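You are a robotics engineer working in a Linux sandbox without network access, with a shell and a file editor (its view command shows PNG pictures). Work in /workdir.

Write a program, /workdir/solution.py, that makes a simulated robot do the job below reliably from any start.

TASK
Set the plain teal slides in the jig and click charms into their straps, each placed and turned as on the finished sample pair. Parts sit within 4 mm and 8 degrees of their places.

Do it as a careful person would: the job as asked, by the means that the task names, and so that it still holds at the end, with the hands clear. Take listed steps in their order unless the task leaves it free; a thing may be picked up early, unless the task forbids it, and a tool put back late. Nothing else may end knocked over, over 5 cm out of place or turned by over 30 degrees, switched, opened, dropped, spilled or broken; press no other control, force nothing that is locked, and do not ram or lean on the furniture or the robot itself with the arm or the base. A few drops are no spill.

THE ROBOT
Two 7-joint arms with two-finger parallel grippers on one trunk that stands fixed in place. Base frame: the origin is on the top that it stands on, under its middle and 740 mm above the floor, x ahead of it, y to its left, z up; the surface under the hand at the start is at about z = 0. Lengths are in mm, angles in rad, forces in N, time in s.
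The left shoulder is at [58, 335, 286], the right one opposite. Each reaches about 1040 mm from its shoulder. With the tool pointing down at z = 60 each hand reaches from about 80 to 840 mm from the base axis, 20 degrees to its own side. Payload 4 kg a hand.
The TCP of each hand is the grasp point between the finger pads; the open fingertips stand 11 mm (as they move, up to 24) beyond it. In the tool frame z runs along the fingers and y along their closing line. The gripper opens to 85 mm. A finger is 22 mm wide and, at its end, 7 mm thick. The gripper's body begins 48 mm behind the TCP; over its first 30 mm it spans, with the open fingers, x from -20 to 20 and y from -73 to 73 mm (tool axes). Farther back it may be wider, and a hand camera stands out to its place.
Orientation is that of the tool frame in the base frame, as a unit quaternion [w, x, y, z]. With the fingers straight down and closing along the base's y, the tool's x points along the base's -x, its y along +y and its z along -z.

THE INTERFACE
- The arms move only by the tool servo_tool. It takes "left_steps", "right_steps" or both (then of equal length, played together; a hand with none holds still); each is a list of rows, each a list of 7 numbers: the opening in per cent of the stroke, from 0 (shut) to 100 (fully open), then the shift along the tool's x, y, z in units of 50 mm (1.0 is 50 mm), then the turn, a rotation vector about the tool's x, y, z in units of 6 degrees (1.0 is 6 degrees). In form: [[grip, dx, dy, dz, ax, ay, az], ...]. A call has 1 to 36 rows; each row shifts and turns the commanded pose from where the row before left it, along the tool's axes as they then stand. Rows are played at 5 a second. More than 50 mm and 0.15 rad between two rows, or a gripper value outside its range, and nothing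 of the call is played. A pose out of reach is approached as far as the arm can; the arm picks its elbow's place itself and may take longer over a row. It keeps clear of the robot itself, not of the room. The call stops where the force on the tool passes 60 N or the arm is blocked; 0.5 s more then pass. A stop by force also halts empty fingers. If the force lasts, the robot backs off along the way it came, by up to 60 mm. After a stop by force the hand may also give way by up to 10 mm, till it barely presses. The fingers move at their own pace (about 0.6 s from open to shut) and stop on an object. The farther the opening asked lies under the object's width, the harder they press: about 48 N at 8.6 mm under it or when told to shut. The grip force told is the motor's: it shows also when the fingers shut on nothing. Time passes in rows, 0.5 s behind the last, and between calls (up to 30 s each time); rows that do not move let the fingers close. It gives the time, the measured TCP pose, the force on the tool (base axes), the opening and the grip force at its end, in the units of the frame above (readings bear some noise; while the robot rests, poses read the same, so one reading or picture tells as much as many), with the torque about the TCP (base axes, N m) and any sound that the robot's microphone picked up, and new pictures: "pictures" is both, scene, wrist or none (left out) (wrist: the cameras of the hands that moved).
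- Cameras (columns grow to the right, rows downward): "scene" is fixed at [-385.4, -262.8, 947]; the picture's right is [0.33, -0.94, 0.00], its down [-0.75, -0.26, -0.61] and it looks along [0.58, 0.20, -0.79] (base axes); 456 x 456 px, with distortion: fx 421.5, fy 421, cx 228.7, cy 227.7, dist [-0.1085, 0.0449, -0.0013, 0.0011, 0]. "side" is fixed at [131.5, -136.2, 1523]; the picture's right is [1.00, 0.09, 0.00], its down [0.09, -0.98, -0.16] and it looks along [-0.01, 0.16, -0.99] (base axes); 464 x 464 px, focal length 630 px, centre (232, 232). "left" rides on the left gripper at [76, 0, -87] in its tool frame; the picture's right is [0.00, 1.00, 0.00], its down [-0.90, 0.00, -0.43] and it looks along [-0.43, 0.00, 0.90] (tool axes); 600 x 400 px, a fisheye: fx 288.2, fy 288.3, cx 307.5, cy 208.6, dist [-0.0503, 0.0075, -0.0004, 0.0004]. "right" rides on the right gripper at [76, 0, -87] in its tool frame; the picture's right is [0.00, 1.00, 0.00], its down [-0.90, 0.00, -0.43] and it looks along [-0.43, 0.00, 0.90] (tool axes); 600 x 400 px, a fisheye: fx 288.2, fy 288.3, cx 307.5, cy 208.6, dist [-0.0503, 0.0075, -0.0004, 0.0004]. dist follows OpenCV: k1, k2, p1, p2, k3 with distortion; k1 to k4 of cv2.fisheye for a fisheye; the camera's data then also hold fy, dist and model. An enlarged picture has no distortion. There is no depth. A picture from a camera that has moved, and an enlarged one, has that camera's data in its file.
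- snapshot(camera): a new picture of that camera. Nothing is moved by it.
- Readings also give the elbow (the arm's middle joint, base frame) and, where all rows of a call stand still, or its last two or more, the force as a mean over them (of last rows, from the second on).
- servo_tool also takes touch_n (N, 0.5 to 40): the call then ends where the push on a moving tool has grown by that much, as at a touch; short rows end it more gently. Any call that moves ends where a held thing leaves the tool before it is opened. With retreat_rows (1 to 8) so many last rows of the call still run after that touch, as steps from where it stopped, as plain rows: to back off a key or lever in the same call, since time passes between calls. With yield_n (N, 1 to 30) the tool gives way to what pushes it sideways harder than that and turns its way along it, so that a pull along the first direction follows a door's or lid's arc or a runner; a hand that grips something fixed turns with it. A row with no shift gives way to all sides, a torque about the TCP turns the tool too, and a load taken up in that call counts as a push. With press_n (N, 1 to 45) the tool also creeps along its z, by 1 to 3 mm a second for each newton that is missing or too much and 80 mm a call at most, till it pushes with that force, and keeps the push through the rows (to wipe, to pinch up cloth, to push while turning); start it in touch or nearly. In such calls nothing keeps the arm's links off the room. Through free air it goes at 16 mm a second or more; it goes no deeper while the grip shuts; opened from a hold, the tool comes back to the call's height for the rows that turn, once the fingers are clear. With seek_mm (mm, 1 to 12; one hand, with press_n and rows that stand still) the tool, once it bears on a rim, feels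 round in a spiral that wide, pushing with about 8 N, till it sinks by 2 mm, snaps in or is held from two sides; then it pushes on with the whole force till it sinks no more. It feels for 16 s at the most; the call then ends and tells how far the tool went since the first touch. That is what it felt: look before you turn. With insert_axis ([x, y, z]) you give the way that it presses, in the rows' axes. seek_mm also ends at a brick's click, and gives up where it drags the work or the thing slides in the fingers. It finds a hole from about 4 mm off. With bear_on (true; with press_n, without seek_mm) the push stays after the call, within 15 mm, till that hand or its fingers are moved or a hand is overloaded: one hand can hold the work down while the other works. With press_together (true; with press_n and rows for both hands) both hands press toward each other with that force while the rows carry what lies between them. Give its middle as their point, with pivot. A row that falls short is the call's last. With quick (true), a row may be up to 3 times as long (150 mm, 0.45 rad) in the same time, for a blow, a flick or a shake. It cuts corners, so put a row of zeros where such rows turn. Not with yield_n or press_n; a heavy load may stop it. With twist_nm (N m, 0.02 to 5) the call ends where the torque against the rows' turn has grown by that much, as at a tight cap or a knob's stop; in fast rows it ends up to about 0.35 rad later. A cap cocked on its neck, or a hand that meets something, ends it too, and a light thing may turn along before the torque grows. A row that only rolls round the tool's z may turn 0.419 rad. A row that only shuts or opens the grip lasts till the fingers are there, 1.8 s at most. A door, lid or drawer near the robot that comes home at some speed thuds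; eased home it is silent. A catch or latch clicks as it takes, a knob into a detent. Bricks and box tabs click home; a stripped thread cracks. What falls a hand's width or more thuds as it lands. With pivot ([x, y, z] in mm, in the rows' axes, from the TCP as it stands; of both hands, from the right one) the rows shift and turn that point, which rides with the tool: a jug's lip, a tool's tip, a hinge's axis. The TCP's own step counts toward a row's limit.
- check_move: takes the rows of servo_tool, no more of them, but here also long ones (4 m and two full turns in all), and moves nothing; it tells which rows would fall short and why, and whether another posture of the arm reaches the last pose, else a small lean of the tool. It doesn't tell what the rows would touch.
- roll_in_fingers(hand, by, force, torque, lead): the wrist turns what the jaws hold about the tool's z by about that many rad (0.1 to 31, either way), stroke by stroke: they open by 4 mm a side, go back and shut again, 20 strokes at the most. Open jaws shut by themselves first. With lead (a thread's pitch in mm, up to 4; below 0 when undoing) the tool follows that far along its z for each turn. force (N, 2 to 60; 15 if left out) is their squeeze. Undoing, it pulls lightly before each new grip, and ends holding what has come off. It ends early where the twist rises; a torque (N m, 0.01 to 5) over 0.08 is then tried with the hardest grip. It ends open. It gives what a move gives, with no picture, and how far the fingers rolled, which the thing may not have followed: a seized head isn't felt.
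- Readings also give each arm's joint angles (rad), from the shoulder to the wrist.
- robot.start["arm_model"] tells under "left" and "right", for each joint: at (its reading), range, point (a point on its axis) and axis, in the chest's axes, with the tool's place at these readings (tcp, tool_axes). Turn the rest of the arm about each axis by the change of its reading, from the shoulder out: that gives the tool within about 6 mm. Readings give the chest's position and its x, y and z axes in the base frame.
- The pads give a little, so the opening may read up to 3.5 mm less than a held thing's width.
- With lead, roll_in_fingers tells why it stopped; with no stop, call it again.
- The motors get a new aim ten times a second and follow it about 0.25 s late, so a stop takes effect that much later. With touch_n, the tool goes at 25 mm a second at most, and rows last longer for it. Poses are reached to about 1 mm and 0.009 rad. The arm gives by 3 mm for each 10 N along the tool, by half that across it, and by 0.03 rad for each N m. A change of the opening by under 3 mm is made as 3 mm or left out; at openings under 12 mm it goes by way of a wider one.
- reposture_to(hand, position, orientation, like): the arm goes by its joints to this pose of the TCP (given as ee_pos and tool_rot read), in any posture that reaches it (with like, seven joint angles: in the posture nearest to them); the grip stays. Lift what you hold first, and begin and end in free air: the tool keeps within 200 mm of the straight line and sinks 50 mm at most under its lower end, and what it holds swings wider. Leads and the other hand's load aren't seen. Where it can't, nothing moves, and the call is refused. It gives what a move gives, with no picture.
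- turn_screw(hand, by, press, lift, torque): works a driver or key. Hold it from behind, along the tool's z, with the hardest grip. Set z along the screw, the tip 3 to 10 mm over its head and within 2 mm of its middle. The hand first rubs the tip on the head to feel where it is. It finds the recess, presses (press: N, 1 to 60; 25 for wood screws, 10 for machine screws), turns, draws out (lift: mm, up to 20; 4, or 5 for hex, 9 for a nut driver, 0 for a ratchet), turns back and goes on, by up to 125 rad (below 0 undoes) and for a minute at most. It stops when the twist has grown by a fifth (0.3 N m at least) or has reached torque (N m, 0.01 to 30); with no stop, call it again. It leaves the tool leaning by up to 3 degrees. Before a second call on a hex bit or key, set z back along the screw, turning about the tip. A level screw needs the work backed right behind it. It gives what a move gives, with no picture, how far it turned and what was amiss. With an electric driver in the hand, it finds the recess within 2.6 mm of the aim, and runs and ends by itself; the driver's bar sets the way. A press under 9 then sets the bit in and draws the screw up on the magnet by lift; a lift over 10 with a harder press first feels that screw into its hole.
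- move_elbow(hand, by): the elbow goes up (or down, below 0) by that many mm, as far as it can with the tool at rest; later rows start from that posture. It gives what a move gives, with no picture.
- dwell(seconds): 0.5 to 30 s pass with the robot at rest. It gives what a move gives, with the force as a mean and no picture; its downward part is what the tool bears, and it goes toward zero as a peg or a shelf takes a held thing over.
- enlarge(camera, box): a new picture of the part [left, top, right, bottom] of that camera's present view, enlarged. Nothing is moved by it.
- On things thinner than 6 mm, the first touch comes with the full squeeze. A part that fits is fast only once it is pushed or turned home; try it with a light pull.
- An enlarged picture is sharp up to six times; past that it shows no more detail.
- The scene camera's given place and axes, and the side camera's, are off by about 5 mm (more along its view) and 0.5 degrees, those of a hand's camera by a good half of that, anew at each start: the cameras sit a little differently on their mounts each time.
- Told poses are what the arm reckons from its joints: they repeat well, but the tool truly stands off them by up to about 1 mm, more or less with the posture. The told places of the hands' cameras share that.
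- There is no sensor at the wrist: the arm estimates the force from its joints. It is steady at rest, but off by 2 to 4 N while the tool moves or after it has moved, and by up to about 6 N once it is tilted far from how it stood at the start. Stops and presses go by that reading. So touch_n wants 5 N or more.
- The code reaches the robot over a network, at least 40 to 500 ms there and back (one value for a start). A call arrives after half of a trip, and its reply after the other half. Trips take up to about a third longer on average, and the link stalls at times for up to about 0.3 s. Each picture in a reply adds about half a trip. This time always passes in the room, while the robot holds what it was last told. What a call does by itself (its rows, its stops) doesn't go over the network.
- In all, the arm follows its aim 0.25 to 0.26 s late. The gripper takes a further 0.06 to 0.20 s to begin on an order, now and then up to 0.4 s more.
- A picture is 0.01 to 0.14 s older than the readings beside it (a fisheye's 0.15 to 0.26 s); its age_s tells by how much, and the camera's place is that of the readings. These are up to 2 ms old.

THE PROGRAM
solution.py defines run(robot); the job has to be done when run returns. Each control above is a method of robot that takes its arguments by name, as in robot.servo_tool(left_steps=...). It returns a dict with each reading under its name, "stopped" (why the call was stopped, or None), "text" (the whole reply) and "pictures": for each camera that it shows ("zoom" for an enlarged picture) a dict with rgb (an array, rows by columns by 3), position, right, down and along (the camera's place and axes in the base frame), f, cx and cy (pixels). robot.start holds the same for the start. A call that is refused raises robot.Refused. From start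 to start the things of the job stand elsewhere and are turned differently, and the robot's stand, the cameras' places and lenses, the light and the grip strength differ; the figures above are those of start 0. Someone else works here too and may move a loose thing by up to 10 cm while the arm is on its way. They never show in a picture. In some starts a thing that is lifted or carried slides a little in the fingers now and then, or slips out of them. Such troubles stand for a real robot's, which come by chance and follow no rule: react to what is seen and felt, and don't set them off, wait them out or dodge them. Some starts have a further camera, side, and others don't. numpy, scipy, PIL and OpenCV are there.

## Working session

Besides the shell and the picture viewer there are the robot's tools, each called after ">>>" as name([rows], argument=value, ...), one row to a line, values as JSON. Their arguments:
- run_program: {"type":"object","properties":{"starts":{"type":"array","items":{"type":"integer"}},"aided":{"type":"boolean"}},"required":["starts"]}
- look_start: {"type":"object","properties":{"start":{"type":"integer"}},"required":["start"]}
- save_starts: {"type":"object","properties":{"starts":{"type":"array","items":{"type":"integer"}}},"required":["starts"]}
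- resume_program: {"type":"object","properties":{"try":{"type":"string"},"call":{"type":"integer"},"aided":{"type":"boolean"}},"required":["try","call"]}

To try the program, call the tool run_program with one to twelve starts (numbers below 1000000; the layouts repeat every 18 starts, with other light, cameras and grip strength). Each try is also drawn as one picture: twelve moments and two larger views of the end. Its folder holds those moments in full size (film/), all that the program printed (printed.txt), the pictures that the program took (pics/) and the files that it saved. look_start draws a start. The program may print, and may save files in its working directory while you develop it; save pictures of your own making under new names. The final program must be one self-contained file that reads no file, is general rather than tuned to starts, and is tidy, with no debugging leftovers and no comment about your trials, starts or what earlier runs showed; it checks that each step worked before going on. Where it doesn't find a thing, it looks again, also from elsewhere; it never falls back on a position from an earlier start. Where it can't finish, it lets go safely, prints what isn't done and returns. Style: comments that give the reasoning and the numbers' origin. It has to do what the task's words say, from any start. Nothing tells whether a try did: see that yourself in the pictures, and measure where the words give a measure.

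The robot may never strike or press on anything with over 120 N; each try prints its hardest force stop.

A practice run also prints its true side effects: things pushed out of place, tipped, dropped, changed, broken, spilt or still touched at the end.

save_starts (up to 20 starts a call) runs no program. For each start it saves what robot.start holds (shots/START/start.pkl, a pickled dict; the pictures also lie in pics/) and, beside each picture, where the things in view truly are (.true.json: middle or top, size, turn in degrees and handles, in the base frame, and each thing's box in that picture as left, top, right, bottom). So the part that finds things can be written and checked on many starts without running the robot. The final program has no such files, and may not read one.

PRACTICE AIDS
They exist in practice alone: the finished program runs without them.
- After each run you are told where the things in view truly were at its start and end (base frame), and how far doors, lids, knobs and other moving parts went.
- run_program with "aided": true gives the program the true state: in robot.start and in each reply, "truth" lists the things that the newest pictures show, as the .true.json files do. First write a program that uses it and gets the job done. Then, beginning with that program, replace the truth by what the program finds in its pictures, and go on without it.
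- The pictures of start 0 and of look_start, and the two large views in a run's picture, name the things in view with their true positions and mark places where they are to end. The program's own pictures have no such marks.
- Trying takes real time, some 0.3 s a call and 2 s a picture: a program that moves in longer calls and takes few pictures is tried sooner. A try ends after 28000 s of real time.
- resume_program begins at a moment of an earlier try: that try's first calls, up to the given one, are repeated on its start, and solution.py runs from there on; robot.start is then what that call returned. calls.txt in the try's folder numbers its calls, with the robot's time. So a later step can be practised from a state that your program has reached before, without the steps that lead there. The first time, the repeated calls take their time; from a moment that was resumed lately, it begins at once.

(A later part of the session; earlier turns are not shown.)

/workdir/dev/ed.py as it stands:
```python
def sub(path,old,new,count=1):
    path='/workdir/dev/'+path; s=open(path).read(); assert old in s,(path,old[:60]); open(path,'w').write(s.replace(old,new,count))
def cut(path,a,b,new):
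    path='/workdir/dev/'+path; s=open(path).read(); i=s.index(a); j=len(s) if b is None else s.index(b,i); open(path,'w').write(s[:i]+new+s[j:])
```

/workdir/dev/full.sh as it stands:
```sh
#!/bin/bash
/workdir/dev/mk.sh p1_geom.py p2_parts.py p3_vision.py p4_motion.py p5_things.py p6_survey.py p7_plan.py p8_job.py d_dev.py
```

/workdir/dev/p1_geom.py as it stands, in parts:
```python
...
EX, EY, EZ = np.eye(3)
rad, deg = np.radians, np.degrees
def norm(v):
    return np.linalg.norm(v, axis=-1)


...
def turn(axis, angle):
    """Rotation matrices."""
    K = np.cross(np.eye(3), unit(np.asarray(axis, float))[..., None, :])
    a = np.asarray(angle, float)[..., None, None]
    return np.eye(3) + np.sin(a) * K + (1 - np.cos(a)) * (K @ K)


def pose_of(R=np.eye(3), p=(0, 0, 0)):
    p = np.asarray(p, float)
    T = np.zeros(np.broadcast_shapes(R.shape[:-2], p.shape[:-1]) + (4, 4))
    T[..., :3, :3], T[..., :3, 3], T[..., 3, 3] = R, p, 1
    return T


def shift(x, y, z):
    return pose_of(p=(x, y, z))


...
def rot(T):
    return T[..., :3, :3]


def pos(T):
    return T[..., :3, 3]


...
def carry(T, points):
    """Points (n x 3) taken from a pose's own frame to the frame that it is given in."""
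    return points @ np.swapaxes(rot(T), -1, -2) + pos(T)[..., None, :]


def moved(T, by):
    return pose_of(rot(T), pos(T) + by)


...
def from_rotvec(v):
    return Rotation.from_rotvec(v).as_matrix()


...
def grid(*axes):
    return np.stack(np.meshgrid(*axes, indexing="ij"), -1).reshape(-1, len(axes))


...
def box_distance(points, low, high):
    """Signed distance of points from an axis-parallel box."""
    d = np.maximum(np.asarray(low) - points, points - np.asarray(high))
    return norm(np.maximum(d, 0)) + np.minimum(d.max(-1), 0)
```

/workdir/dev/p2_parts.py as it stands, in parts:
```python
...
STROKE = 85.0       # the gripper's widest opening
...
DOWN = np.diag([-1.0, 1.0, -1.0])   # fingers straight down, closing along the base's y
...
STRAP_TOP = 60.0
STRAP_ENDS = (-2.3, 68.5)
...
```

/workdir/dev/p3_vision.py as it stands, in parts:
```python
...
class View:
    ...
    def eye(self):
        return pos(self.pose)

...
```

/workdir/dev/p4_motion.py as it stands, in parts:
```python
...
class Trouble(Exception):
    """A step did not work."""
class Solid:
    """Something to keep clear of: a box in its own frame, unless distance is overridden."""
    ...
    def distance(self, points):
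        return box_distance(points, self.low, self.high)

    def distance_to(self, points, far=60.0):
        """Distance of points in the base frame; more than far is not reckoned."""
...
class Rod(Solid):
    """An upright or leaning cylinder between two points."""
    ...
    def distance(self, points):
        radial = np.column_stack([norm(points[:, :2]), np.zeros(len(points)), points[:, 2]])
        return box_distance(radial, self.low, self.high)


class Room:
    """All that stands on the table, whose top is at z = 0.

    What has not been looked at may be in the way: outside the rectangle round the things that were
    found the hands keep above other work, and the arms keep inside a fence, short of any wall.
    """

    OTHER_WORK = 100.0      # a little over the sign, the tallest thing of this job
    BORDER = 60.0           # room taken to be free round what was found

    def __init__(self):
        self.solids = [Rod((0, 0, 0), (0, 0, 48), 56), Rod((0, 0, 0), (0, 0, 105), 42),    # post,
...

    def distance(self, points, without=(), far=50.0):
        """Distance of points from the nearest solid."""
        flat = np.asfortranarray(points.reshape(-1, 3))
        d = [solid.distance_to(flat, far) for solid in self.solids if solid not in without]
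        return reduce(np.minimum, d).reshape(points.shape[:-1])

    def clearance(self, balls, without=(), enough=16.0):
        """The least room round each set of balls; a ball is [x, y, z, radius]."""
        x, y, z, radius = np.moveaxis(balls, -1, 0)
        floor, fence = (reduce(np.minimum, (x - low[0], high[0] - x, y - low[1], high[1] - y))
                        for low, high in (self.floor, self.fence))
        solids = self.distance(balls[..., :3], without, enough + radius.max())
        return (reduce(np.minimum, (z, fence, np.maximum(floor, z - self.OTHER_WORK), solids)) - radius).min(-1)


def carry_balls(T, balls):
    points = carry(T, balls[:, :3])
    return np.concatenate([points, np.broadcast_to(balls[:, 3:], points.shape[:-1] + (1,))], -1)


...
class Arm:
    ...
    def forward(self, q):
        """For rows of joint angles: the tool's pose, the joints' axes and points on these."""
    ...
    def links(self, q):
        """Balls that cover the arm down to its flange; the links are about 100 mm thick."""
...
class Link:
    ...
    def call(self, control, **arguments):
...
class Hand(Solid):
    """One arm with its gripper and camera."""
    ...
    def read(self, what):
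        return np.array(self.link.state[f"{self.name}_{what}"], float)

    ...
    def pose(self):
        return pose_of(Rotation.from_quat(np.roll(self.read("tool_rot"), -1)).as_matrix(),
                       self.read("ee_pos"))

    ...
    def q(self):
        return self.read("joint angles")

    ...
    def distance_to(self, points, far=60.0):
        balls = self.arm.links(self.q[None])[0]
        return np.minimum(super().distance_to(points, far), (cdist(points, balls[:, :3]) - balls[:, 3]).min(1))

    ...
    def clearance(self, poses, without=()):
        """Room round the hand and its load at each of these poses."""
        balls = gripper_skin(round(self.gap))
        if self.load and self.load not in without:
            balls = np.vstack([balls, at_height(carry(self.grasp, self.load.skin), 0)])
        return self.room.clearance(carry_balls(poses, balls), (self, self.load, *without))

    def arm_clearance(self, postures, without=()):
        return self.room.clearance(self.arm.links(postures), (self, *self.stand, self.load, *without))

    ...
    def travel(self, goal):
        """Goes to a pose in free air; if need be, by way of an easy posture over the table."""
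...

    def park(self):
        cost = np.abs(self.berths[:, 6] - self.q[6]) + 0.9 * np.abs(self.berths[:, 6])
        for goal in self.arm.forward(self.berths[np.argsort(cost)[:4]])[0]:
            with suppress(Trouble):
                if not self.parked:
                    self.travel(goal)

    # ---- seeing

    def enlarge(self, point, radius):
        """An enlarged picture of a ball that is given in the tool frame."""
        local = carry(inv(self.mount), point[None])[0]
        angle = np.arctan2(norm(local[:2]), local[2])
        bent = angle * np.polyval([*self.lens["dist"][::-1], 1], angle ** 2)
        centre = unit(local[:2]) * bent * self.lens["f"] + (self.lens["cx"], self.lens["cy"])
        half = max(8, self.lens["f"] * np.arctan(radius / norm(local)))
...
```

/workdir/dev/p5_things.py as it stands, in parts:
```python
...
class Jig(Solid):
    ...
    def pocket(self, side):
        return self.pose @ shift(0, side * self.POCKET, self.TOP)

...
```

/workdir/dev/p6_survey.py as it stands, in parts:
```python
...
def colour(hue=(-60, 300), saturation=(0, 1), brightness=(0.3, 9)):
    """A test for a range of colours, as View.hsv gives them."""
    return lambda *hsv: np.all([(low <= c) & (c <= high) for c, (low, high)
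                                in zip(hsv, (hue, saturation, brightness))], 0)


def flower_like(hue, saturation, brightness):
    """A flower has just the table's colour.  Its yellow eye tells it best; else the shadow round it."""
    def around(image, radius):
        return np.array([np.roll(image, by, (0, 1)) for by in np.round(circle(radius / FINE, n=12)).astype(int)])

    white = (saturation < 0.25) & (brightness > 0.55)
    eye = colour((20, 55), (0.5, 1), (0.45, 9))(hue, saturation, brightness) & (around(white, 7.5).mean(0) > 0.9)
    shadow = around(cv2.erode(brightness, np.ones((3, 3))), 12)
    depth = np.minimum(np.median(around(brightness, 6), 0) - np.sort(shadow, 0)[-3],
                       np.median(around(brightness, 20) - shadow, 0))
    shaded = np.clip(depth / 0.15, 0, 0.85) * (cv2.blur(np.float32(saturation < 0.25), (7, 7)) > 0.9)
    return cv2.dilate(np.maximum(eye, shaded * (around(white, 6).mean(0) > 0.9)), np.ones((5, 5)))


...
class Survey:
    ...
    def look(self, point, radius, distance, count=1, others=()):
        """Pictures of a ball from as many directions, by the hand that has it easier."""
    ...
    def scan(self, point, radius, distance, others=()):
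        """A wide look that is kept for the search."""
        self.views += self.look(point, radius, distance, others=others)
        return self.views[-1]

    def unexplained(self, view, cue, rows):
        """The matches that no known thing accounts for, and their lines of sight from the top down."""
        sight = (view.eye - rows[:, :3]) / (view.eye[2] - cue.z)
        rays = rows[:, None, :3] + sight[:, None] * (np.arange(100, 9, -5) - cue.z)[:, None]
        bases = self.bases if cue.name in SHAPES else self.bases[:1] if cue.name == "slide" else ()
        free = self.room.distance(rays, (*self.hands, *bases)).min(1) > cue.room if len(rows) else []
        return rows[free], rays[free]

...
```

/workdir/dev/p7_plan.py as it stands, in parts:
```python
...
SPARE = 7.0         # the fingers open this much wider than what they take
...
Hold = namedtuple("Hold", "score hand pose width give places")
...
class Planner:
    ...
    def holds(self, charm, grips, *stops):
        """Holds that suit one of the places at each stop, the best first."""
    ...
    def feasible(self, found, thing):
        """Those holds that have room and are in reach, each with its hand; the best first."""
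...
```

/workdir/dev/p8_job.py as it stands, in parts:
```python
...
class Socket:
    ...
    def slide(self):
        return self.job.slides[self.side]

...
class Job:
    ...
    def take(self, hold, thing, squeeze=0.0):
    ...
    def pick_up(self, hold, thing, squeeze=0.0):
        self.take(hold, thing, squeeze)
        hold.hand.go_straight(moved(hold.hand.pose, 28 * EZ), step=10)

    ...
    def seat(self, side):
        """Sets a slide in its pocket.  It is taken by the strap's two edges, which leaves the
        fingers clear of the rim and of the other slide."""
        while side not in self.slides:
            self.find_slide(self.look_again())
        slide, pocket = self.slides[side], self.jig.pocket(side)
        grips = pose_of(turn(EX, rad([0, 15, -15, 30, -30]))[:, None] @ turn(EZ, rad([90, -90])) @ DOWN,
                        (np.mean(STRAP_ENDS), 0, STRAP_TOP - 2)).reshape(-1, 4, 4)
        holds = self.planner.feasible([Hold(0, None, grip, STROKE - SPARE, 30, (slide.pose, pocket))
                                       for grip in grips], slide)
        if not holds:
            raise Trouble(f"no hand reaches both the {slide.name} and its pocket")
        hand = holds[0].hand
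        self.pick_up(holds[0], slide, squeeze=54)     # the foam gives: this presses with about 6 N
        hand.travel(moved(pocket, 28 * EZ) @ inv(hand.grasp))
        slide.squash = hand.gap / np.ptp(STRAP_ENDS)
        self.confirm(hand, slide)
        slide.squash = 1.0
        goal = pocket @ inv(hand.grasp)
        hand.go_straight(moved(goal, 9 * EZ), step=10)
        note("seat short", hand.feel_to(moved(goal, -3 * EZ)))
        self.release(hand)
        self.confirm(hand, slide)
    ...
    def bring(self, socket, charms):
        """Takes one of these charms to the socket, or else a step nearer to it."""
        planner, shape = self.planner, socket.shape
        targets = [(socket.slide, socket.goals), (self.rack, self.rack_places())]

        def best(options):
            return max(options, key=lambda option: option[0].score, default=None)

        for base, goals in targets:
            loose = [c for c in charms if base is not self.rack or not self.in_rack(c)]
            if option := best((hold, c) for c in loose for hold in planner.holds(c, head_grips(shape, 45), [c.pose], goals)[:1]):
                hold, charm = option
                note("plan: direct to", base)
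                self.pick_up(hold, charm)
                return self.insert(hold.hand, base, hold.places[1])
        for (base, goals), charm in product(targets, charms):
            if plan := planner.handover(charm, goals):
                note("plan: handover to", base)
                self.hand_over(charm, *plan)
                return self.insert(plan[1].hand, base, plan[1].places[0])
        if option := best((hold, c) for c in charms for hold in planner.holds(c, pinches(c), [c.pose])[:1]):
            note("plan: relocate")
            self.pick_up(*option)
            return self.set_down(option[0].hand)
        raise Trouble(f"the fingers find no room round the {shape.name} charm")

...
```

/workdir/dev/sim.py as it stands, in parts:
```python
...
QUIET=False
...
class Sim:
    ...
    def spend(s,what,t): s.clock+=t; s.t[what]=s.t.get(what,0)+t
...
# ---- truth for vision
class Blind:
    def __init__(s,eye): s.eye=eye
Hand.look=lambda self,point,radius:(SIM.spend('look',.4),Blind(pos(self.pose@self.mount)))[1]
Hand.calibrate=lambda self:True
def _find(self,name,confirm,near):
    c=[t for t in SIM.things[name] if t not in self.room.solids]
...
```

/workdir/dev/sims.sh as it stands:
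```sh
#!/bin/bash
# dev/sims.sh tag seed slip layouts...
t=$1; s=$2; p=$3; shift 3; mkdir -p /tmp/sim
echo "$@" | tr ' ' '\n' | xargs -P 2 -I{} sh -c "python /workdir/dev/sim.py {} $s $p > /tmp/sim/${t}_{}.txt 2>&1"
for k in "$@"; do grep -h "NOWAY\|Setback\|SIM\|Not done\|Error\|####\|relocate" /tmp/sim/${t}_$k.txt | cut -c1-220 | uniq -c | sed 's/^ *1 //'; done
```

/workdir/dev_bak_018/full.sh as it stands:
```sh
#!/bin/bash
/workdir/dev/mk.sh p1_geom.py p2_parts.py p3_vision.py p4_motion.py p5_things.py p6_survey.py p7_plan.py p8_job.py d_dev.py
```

```bash
cd /workdir; cat > /tmp/e1.py <<'EOF'
exec(open('/workdir/dev/ed.py').read())
cut('p4_motion.py','    What has not been looked at may be in the way','    def distance(self, points, without=(), far=50.0):','''    What has not been looked at may be in the way.  So the hands keep above other work, except among
    the things that were found and where the table was seen to be bare; and the arms keep inside a
    fence round those things, short of any wall.
    """

    OTHER_WORK = 100.0      # a little over the sign, the tallest thing of this job
    BORDER = 60.0           # room taken to be free round what was found
    CELL = 10               # mm a cell on the map of the free table
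    CELLS = np.moveaxis(np.mgrid[-400:1000:CELL, -1000:1000:CELL, :1], 0, -1)[:, :, 0]

    def __init__(self):
        self.solids = [Rod((0, 0, 0), (0, 0, 48), 56), Rod((0, 0, 0), (0, 0, 105), 42),    # post,
                       Solid(np.eye(4), (-115, -32, 70), (78, 32, 107)),                   # bracket
                       Rod((-6, 0, 100), (-144, 0, 731), 34)]                              # and mast
        self.found = np.array([[1e4, 1e4], [-1e4, -1e4]])       # low and high corner
        self.fence = np.array([[-300.0, -480], [640, 480]])     # the robot's own place
        self.free = np.zeros(self.CELLS.shape[:2], np.float32)  # how far each cell is inside the free table

    @staticmethod
    def widen(corners, points):
        corners[:] = (np.minimum(corners[0], points[:, :2].min(0) - Room.BORDER),
                      np.maximum(corners[1], points[:, :2].max(0) + Room.BORDER))

    def set_free(self, cells):
        self.free = self.CELL * cv2.distanceTransform(np.uint8(cells | (self.free > 0)), cv2.DIST_L2, 0)

    def add(self, solid):
        self.solids.append(solid)
        for corners in (self.found, self.fence):
            self.widen(corners, carry(solid.pose, grid(*zip(solid.low, solid.high))))
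        self.set_free(box_distance(self.CELLS[..., :2], *self.found) < 0)
        return solid

''')
cut('p4_motion.py','        floor, fence = (reduce','def carry_balls','''        (x0, y0), (x1, y1) = self.fence
        cell = np.moveaxis((balls[..., :2] - self.CELLS[0, 0, :2]) / self.CELL + 0.5, -1, 0).astype(int)
        free = self.free.take(np.ravel_multi_index(cell, self.free.shape, mode="clip"))
        other_work = np.where(free > 0, np.maximum(free, z - self.OTHER_WORK), z - self.OTHER_WORK)
        solids = self.distance(balls[..., :3], without, enough + radius.max())
        return (reduce(np.minimum, (z, x - x0, x1 - x, y - y0, y1 - y, other_work, solids)) - radius).min(-1)


''')
cut('p4_motion.py','    def park(self):','    # ---- seeing','''    def unwind(self, posture):
        """An arm may start with its shoulder turned over, which only a move by the joints undoes."""
        way = np.linspace(self.q, posture, 20)
        tools = self.arm.forward(way)[0]
        if min(self.clearance(tools).min(), self.arm_clearance(way).min()) > 5:
            self.link.call("reposture_to", hand=self.name, position=pos(tools[-1]).tolist(), like=posture.tolist(),
                           orientation=np.roll(Rotation.from_matrix(rot(tools[-1])).as_quat(), 1).tolist())
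            self.aim = self.pose

    def park(self):
        cost = np.abs(self.berths[:, 6] - self.q[6]) + 0.9 * np.abs(self.berths[:, 6])
        for posture in self.berths[np.argsort(cost)[:4]]:
            with suppress(Trouble):
                if self.q[1] < 0:
                    self.unwind(posture)
                if not self.parked:
                    self.travel(self.arm.forward(posture[None])[0][0])

''')
cut('p6_survey.py','''        """A wide look that is kept for the search."""''','    def unexplained','''        """A wide look that is kept for the search.  It also shows where the table is bare."""
        view, = self.look(point, radius, distance, others=others)
        self.views.append(view)
        self.room.set_free(TABLE(*view.hsv(Room.CELLS)))
        return view

''')
sub('p6_survey.py','def flower_like','TABLE = colour(saturation=(0, 0.25), brightness=(0.55, 9))\n\n\ndef flower_like')
sub('p6_survey.py','white = (saturation < 0.25) & (brightness > 0.55)','white = TABLE(hue, saturation, brightness)')
sub('p8_job.py','''        raise Trouble(f"the fingers find no room round''','''        self.survey.scan(pos(charms[0].pose), 240, 450)     # bare table beside it may give the hand more room
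        raise Trouble(f"the fingers find no room round''')
cut('p8_job.py','        grips = pose_of(turn(EX, rad([0, 15','        hand.travel(moved(pocket, 28','''        grips = pose_of(turn(EX, rad(np.arange(-35, 36, 7)))[:, None] @ turn(EZ, rad([90, -90])) @ DOWN,
                        (np.mean(STRAP_ENDS), 0, STRAP_TOP - 2)).reshape(-1, 4, 4)
        for places in ((slide.pose, pocket), (slide.pose,)):
            if holds := self.planner.feasible([Hold(0, None, grip, STROKE - SPARE, 30, places) for grip in grips], slide):
                break
        else:
            raise Trouble(f"no hand reaches the {slide.name}")
        hand = holds[0].hand
        self.pick_up(holds[0], slide, squeeze=54)     # the foam gives: this presses with about 6 N
        if len(places) == 1:
            raise Trouble(f"the {slide.name} has to be set down for the other hand")
''')
sub('sim.py','''class Blind:
    def __init__(s,eye): s.eye=eye
Hand.look=lambda self,point,radius:(SIM.spend('look',.4),Blind(pos(self.pose@self.mount)))[1]''','''class Blind:
    def __init__(s,eye,point,radius): s.eye,s.point,s.radius=eye,point,radius
    def hsv(s,P):
        ok=(norm(P-s.point)<s.radius)&~((P[...,1]<SIM.J[1]-440)&(P[...,0]>SIM.J[0]-130)); return 0*ok,0*ok,1.*ok
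Hand.look=lambda self,point,radius:(SIM.spend('look',.4),Blind(pos(self.pose@self.mount),point,radius))[1]''')
EOF
python /tmp/e1.py; for k in 15 16 17; do [ -f /tmp/sim/a_$k.txt ] && grep -h "NOWAY\|Setback\|SIM\|Not done\|Error\|####\|relocate" /tmp/sim/a_$k.txt | cut -c1-220 | uniq -c | sed 's/^ *1 //'; done; timeout 560 dev/sims.sh b 0 0 12 14
```

```text
NOWAY right q [-0.44  0.38 -0.49  1.39 -0.07  1.31  1.74] to [-0.14  0.52  0.    1.59 -0.39  1.12  1.76] [ 538. -304.  333.] [ 534. -292.  200.] clear [16. 16.] [16. 16.]
 292   551 plan: relocate
#### layout 15 seed 0: clock 689 calls 362 cpu 98 {'check': 29, 'servo': 603, 'elbow': 23, 'look': 34}
NOWAY left q [ 1.27  0.69 -0.31  1.45  0.22  1.04  1.45] to [ 1.3   0.73  0.    1.45 -0.38  1.09  0.41] [ 121. -193.  146.] [  98. -188.  128.] clear [16.   15.94] [16. 16.]
NOWAY left q [ 0.52  0.12  0.57  0.92 -0.12  1.66  0.25] to [ 1.56  0.8  -0.    1.5   0.01  0.83  2.43] [515. 293. 591.] [  65. -208.   62.] clear [16. 16.] [16.    8.64]
NOWAY right q [ 0.38  0.11  0.49  1.04 -0.08  1.57  0.53] to [-0.27  0.44 -0.    2.31  0.    0.39  0.67] [ 520. -339.  554.] [ 347. -409.   67.] clear [16.    4.77] [16. 16.]
NOWAY left q [-0.36  0.55 -0.25  1.62 -0.74  1.18  0.52] to [-0.2   0.77  0.    1.83 -1.    0.99  0.97] [540. 197. 260.] [522. 202. 102.] clear [16. 16.] [7.6 7.9]
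#### layout 16 seed 0: clock 646 calls 352 cpu 94 {'check': 29, 'servo': 568, 'elbow': 18, 'look': 31}
 211   379 plan: relocate
 293   541 plan: relocate
 318   595 plan: relocate
 120   245 plan: relocate
 179   359 plan: relocate
NOWAY left q [ 0.37  0.16  0.47  0.82 -0.13  1.71  0.61] to [ 1.53  0.76 -0.    1.55  0.    0.82  1.  ] [526. 306. 604.] [  79. -192.   67.] clear [16.    9.39] [16. 16.]
NOWAY left q [ 1.41  0.79 -0.2   1.55  0.19  0.83  0.85] to [ 1.02  0.61 -0.    1.63 -0.    0.9   0.55] [  79. -192.   63.] [312. -87. 125.] clear [ 9.39 16.  ] [16. 16.]
Setback: the fingers find no room round the star charm.
NOWAY right q [ 0.19  0.25  0.36  0.61 -0.16  1.8   0.56] to [-1.86  0.78  0.    2.17 -0.08  0.98 -0.02] [ 546. -329.  628.] [  42. -470.   58.] clear [16. 16.] [16.   15.42]
#### layout 12 seed 0: clock 804 calls 406 cpu 186 {'check': 33, 'servo': 702, 'look': 35, 'elbow': 33}
NOWAY left q [ 1.07  0.94 -0.23  1.03 -0.16  1.04  0.98] to [ 1.32  0.78 -0.    1.35 -0.13  0.69  2.43] [ 229. -323.  126.] [ 199. -321.  131.] clear [16.   14.86] [16. 16.]
      6 Setback: no hand reaches the left slide.
Not done: the left slide is not in the jig; the heart charm on the left slide is not clicked in; the flower charm on the left slide is not clicked in; the star charm on the left slide is not clicked in; the fish charm on
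#### layout 14 seed 0: clock 433 calls 222 cpu 73 {'check': 20, 'servo': 372, 'reposture': 7, 'look': 22, 'elbow': 13}
```

```bash
cd /workdir; cat > /tmp/d7.py <<'EOF'
exec(open('/workdir/dev/sim.py').read().split("if __name__")[0])
K=14; SIM=Sim(14); job=Job(SIM); QUIET=True
for n in('jig','rack','slide','sign'):
    for t in SIM.things[n]: job.room.add(t)
slide=SIM.things['slide'][0]; pocket=SIM.things['jig'][0].pocket(1); print(job.room.fence)
for h in job.hands:
    for lean in range(-28,29,7):
      for pitch in (-10,0,10):
        g=pose_of(turn(EY,rad(pitch))@turn(EX, rad(lean))@ turn(EZ, rad(90)) @ DOWN,(np.mean(STRAP_ENDS), 0, STRAP_TOP - 2))
        q,s=h.arm.posture(np.array([slide.pose@g,slide.pose@g@shift(0,0,-32),pocket@g])); c=h.arm_clearance(q,job.hands)
        if s.min()>0: 
            b=h.arm.links(q[:1])[0]
            print(h.name,lean,pitch,s,c,(b[:,1]+b[:,3]).max().round(),[(x.distance_to(b[:,:3],200.)-b[:,3]).min().round() for x in job.hands[0].stand])
EOF
python /tmp/d7.py
```

```text
[[-300.   -654.37]
 [ 743.    517.48]]
left 7 -10 [0.03 0.08 0.64] [16. 16. 16.] 415.0 [np.float64(-105.0), np.float64(-109.0)]
left 14 -10 [0.12 0.17 0.7 ] [16. 16. 16.] 441.0 [np.float64(-105.0), np.float64(-105.0)]
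left 14 0 [0.05 0.1  0.73] [16. 16. 16.] 478.0 [np.float64(-105.0), np.float64(-106.0)]
left 21 -10 [0.2  0.26 0.77] [16. 16. 16.] 468.0 [np.float64(-105.0), np.float64(-101.0)]
left 21 0 [0.14 0.2  0.8 ] [13.65  5.54 16.  ] 504.0 [np.float64(-105.0), np.float64(-102.0)]
left 21 10 [0.1  0.16 0.8 ] [-21.83 -33.61  16.  ] 539.0 [np.float64(-105.0), np.float64(-100.0)]
left 28 -10 [0.29 0.35 0.85] [16.   15.73 16.  ] 495.0 [np.float64(-105.0), np.float64(-97.0)]
left 28 0 [0.23 0.3  0.78] [-10.67 -21.29  16.  ] 528.0 [np.float64(-105.0), np.float64(-97.0)]
left 28 10 [0.2  0.26 0.66] [-44.22 -58.32  16.  ] 562.0 [np.float64(-105.0), np.float64(-96.0)]
right -28 -10 [0.94 0.87 0.1 ] [16. 16. 16.] 338.0 [np.float64(41.0), np.float64(19.0)]
right -28 0 [0.91 0.92 0.32] [-28.76 -30.86  16.  ] 358.0 [np.float64(-6.0), np.float64(-29.0)]
right -28 10 [0.76 0.79 0.5 ] [-74.74 -78.46  16.  ] 379.0 [np.float64(-53.0), np.float64(-75.0)]
right -21 -10 [0.91 0.9  0.12] [16. 16. 16.] 351.0 [np.float64(51.0), np.float64(22.0)]
right -21 0 [0.77 0.8  0.36] [-26.43 -35.8   16.  ] 373.0 [np.float64(6.0), np.float64(-26.0)]
right -21 10 [0.59 0.6  0.55] [-67.21 -85.6   16.  ] 395.0 [np.float64(-34.0), np.float64(-67.0)]
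right -14 -10 [0.76 0.78 0.14] [16. 16. 16.] 366.0 [np.float64(68.0), np.float64(32.0)]
right -14 0 [0.59 0.6  0.41] [-11.59 -23.75  16.  ] 389.0 [np.float64(28.0), np.float64(-12.0)]
right -14 10 [0.36 0.36 0.61] [-52.74 -66.73  16.  ] 412.0 [np.float64(-4.0), np.float64(-53.0)]
right -7 -10 [0.56 0.57 0.19] [16. 16. 16.] 382.0 [np.float64(86.0), np.float64(46.0)]
right -7 0 [0.35 0.34 0.5 ] [ 2.85 -5.98 16.  ] 405.0 [np.float64(53.0), np.float64(3.0)]
right 0 -10 [0.3  0.29 0.26] [16. 16. 16.] 398.0 [np.float64(104.0), np.float64(62.0)]
```

```bash
cd /workdir; cat > /tmp/e1.py <<'EOF'
exec(open('/workdir/dev/ed.py').read())
sub('p8_job.py','''        grips = pose_of(turn(EX, rad(np.arange(-35, 36, 7)))[:, None] @ turn(EZ, rad([90, -90])) @ DOWN,
''','''        leans = from_rotvec(rad(grid(np.arange(-35, 36, 7), (0, -8, 8), [0])))
        grips = pose_of(leans[:, None] @ turn(EZ, rad([90, -90])) @ DOWN,
''')
EOF
python /tmp/e1.py; dev/full.sh; timeout 560 dev/sims.sh b 0 0 14 10; grep "slide" /tmp/sim/b_14.txt | head -12
```

```text
NOWAY left q [ 1.07  0.94 -0.23  1.03 -0.16  1.04  0.98] to [ 1.32  0.78 -0.    1.35 -0.13  0.69  2.43] [ 229. -323.  126.] [ 199. -321.  131.] clear [16.   14.86] [16. 16.]
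 151   292 plan: relocate
 318   606 plan: relocate
#### layout 14 seed 0: clock 727 calls 384 cpu 97 {'check': 30, 'servo': 627, 'reposture': 7, 'look': 34, 'elbow': 29}
NOWAY left q [ 1.17  0.71 -0.1   1.51 -0.35  0.8   1.71] to [ 1.27  1.13  0.    0.55 -0.16  1.77  0.96] [ 157. -241.  125.] [ 192. -257.  140.] clear [16. 16.] [16. 16.]
 226   425 plan: relocate
 306   589 plan: relocate
#### layout 10 seed 0: clock 741 calls 378 cpu 77 {'check': 29, 'servo': 634, 'reposture': 7, 'look': 34, 'elbow': 37}
  10    19 slide -1 False [249. 135.   0.] 8.0
  12    22 slide 1 True [575.  -2.   0.] 0.0
  14    25 slide -1 True [ 575. -108.    0.] 0.0
  16    29 slide 1 False [258. 350.   0.] 135.0
  75   146 take right slide right -0.11 lean 0.0 width 78.0
  92   174 take left slide right -0.53 lean 11.0 width 78.0
 111   212 ===== the heart charm on the left slide
 111   212 plan: handover to left slide
 151   292 ===== the heart charm on the right slide
 173   333 plan: direct to right slide
 194   373 ===== the flower charm on the left slide
 194   373 plan: direct to left slide
```

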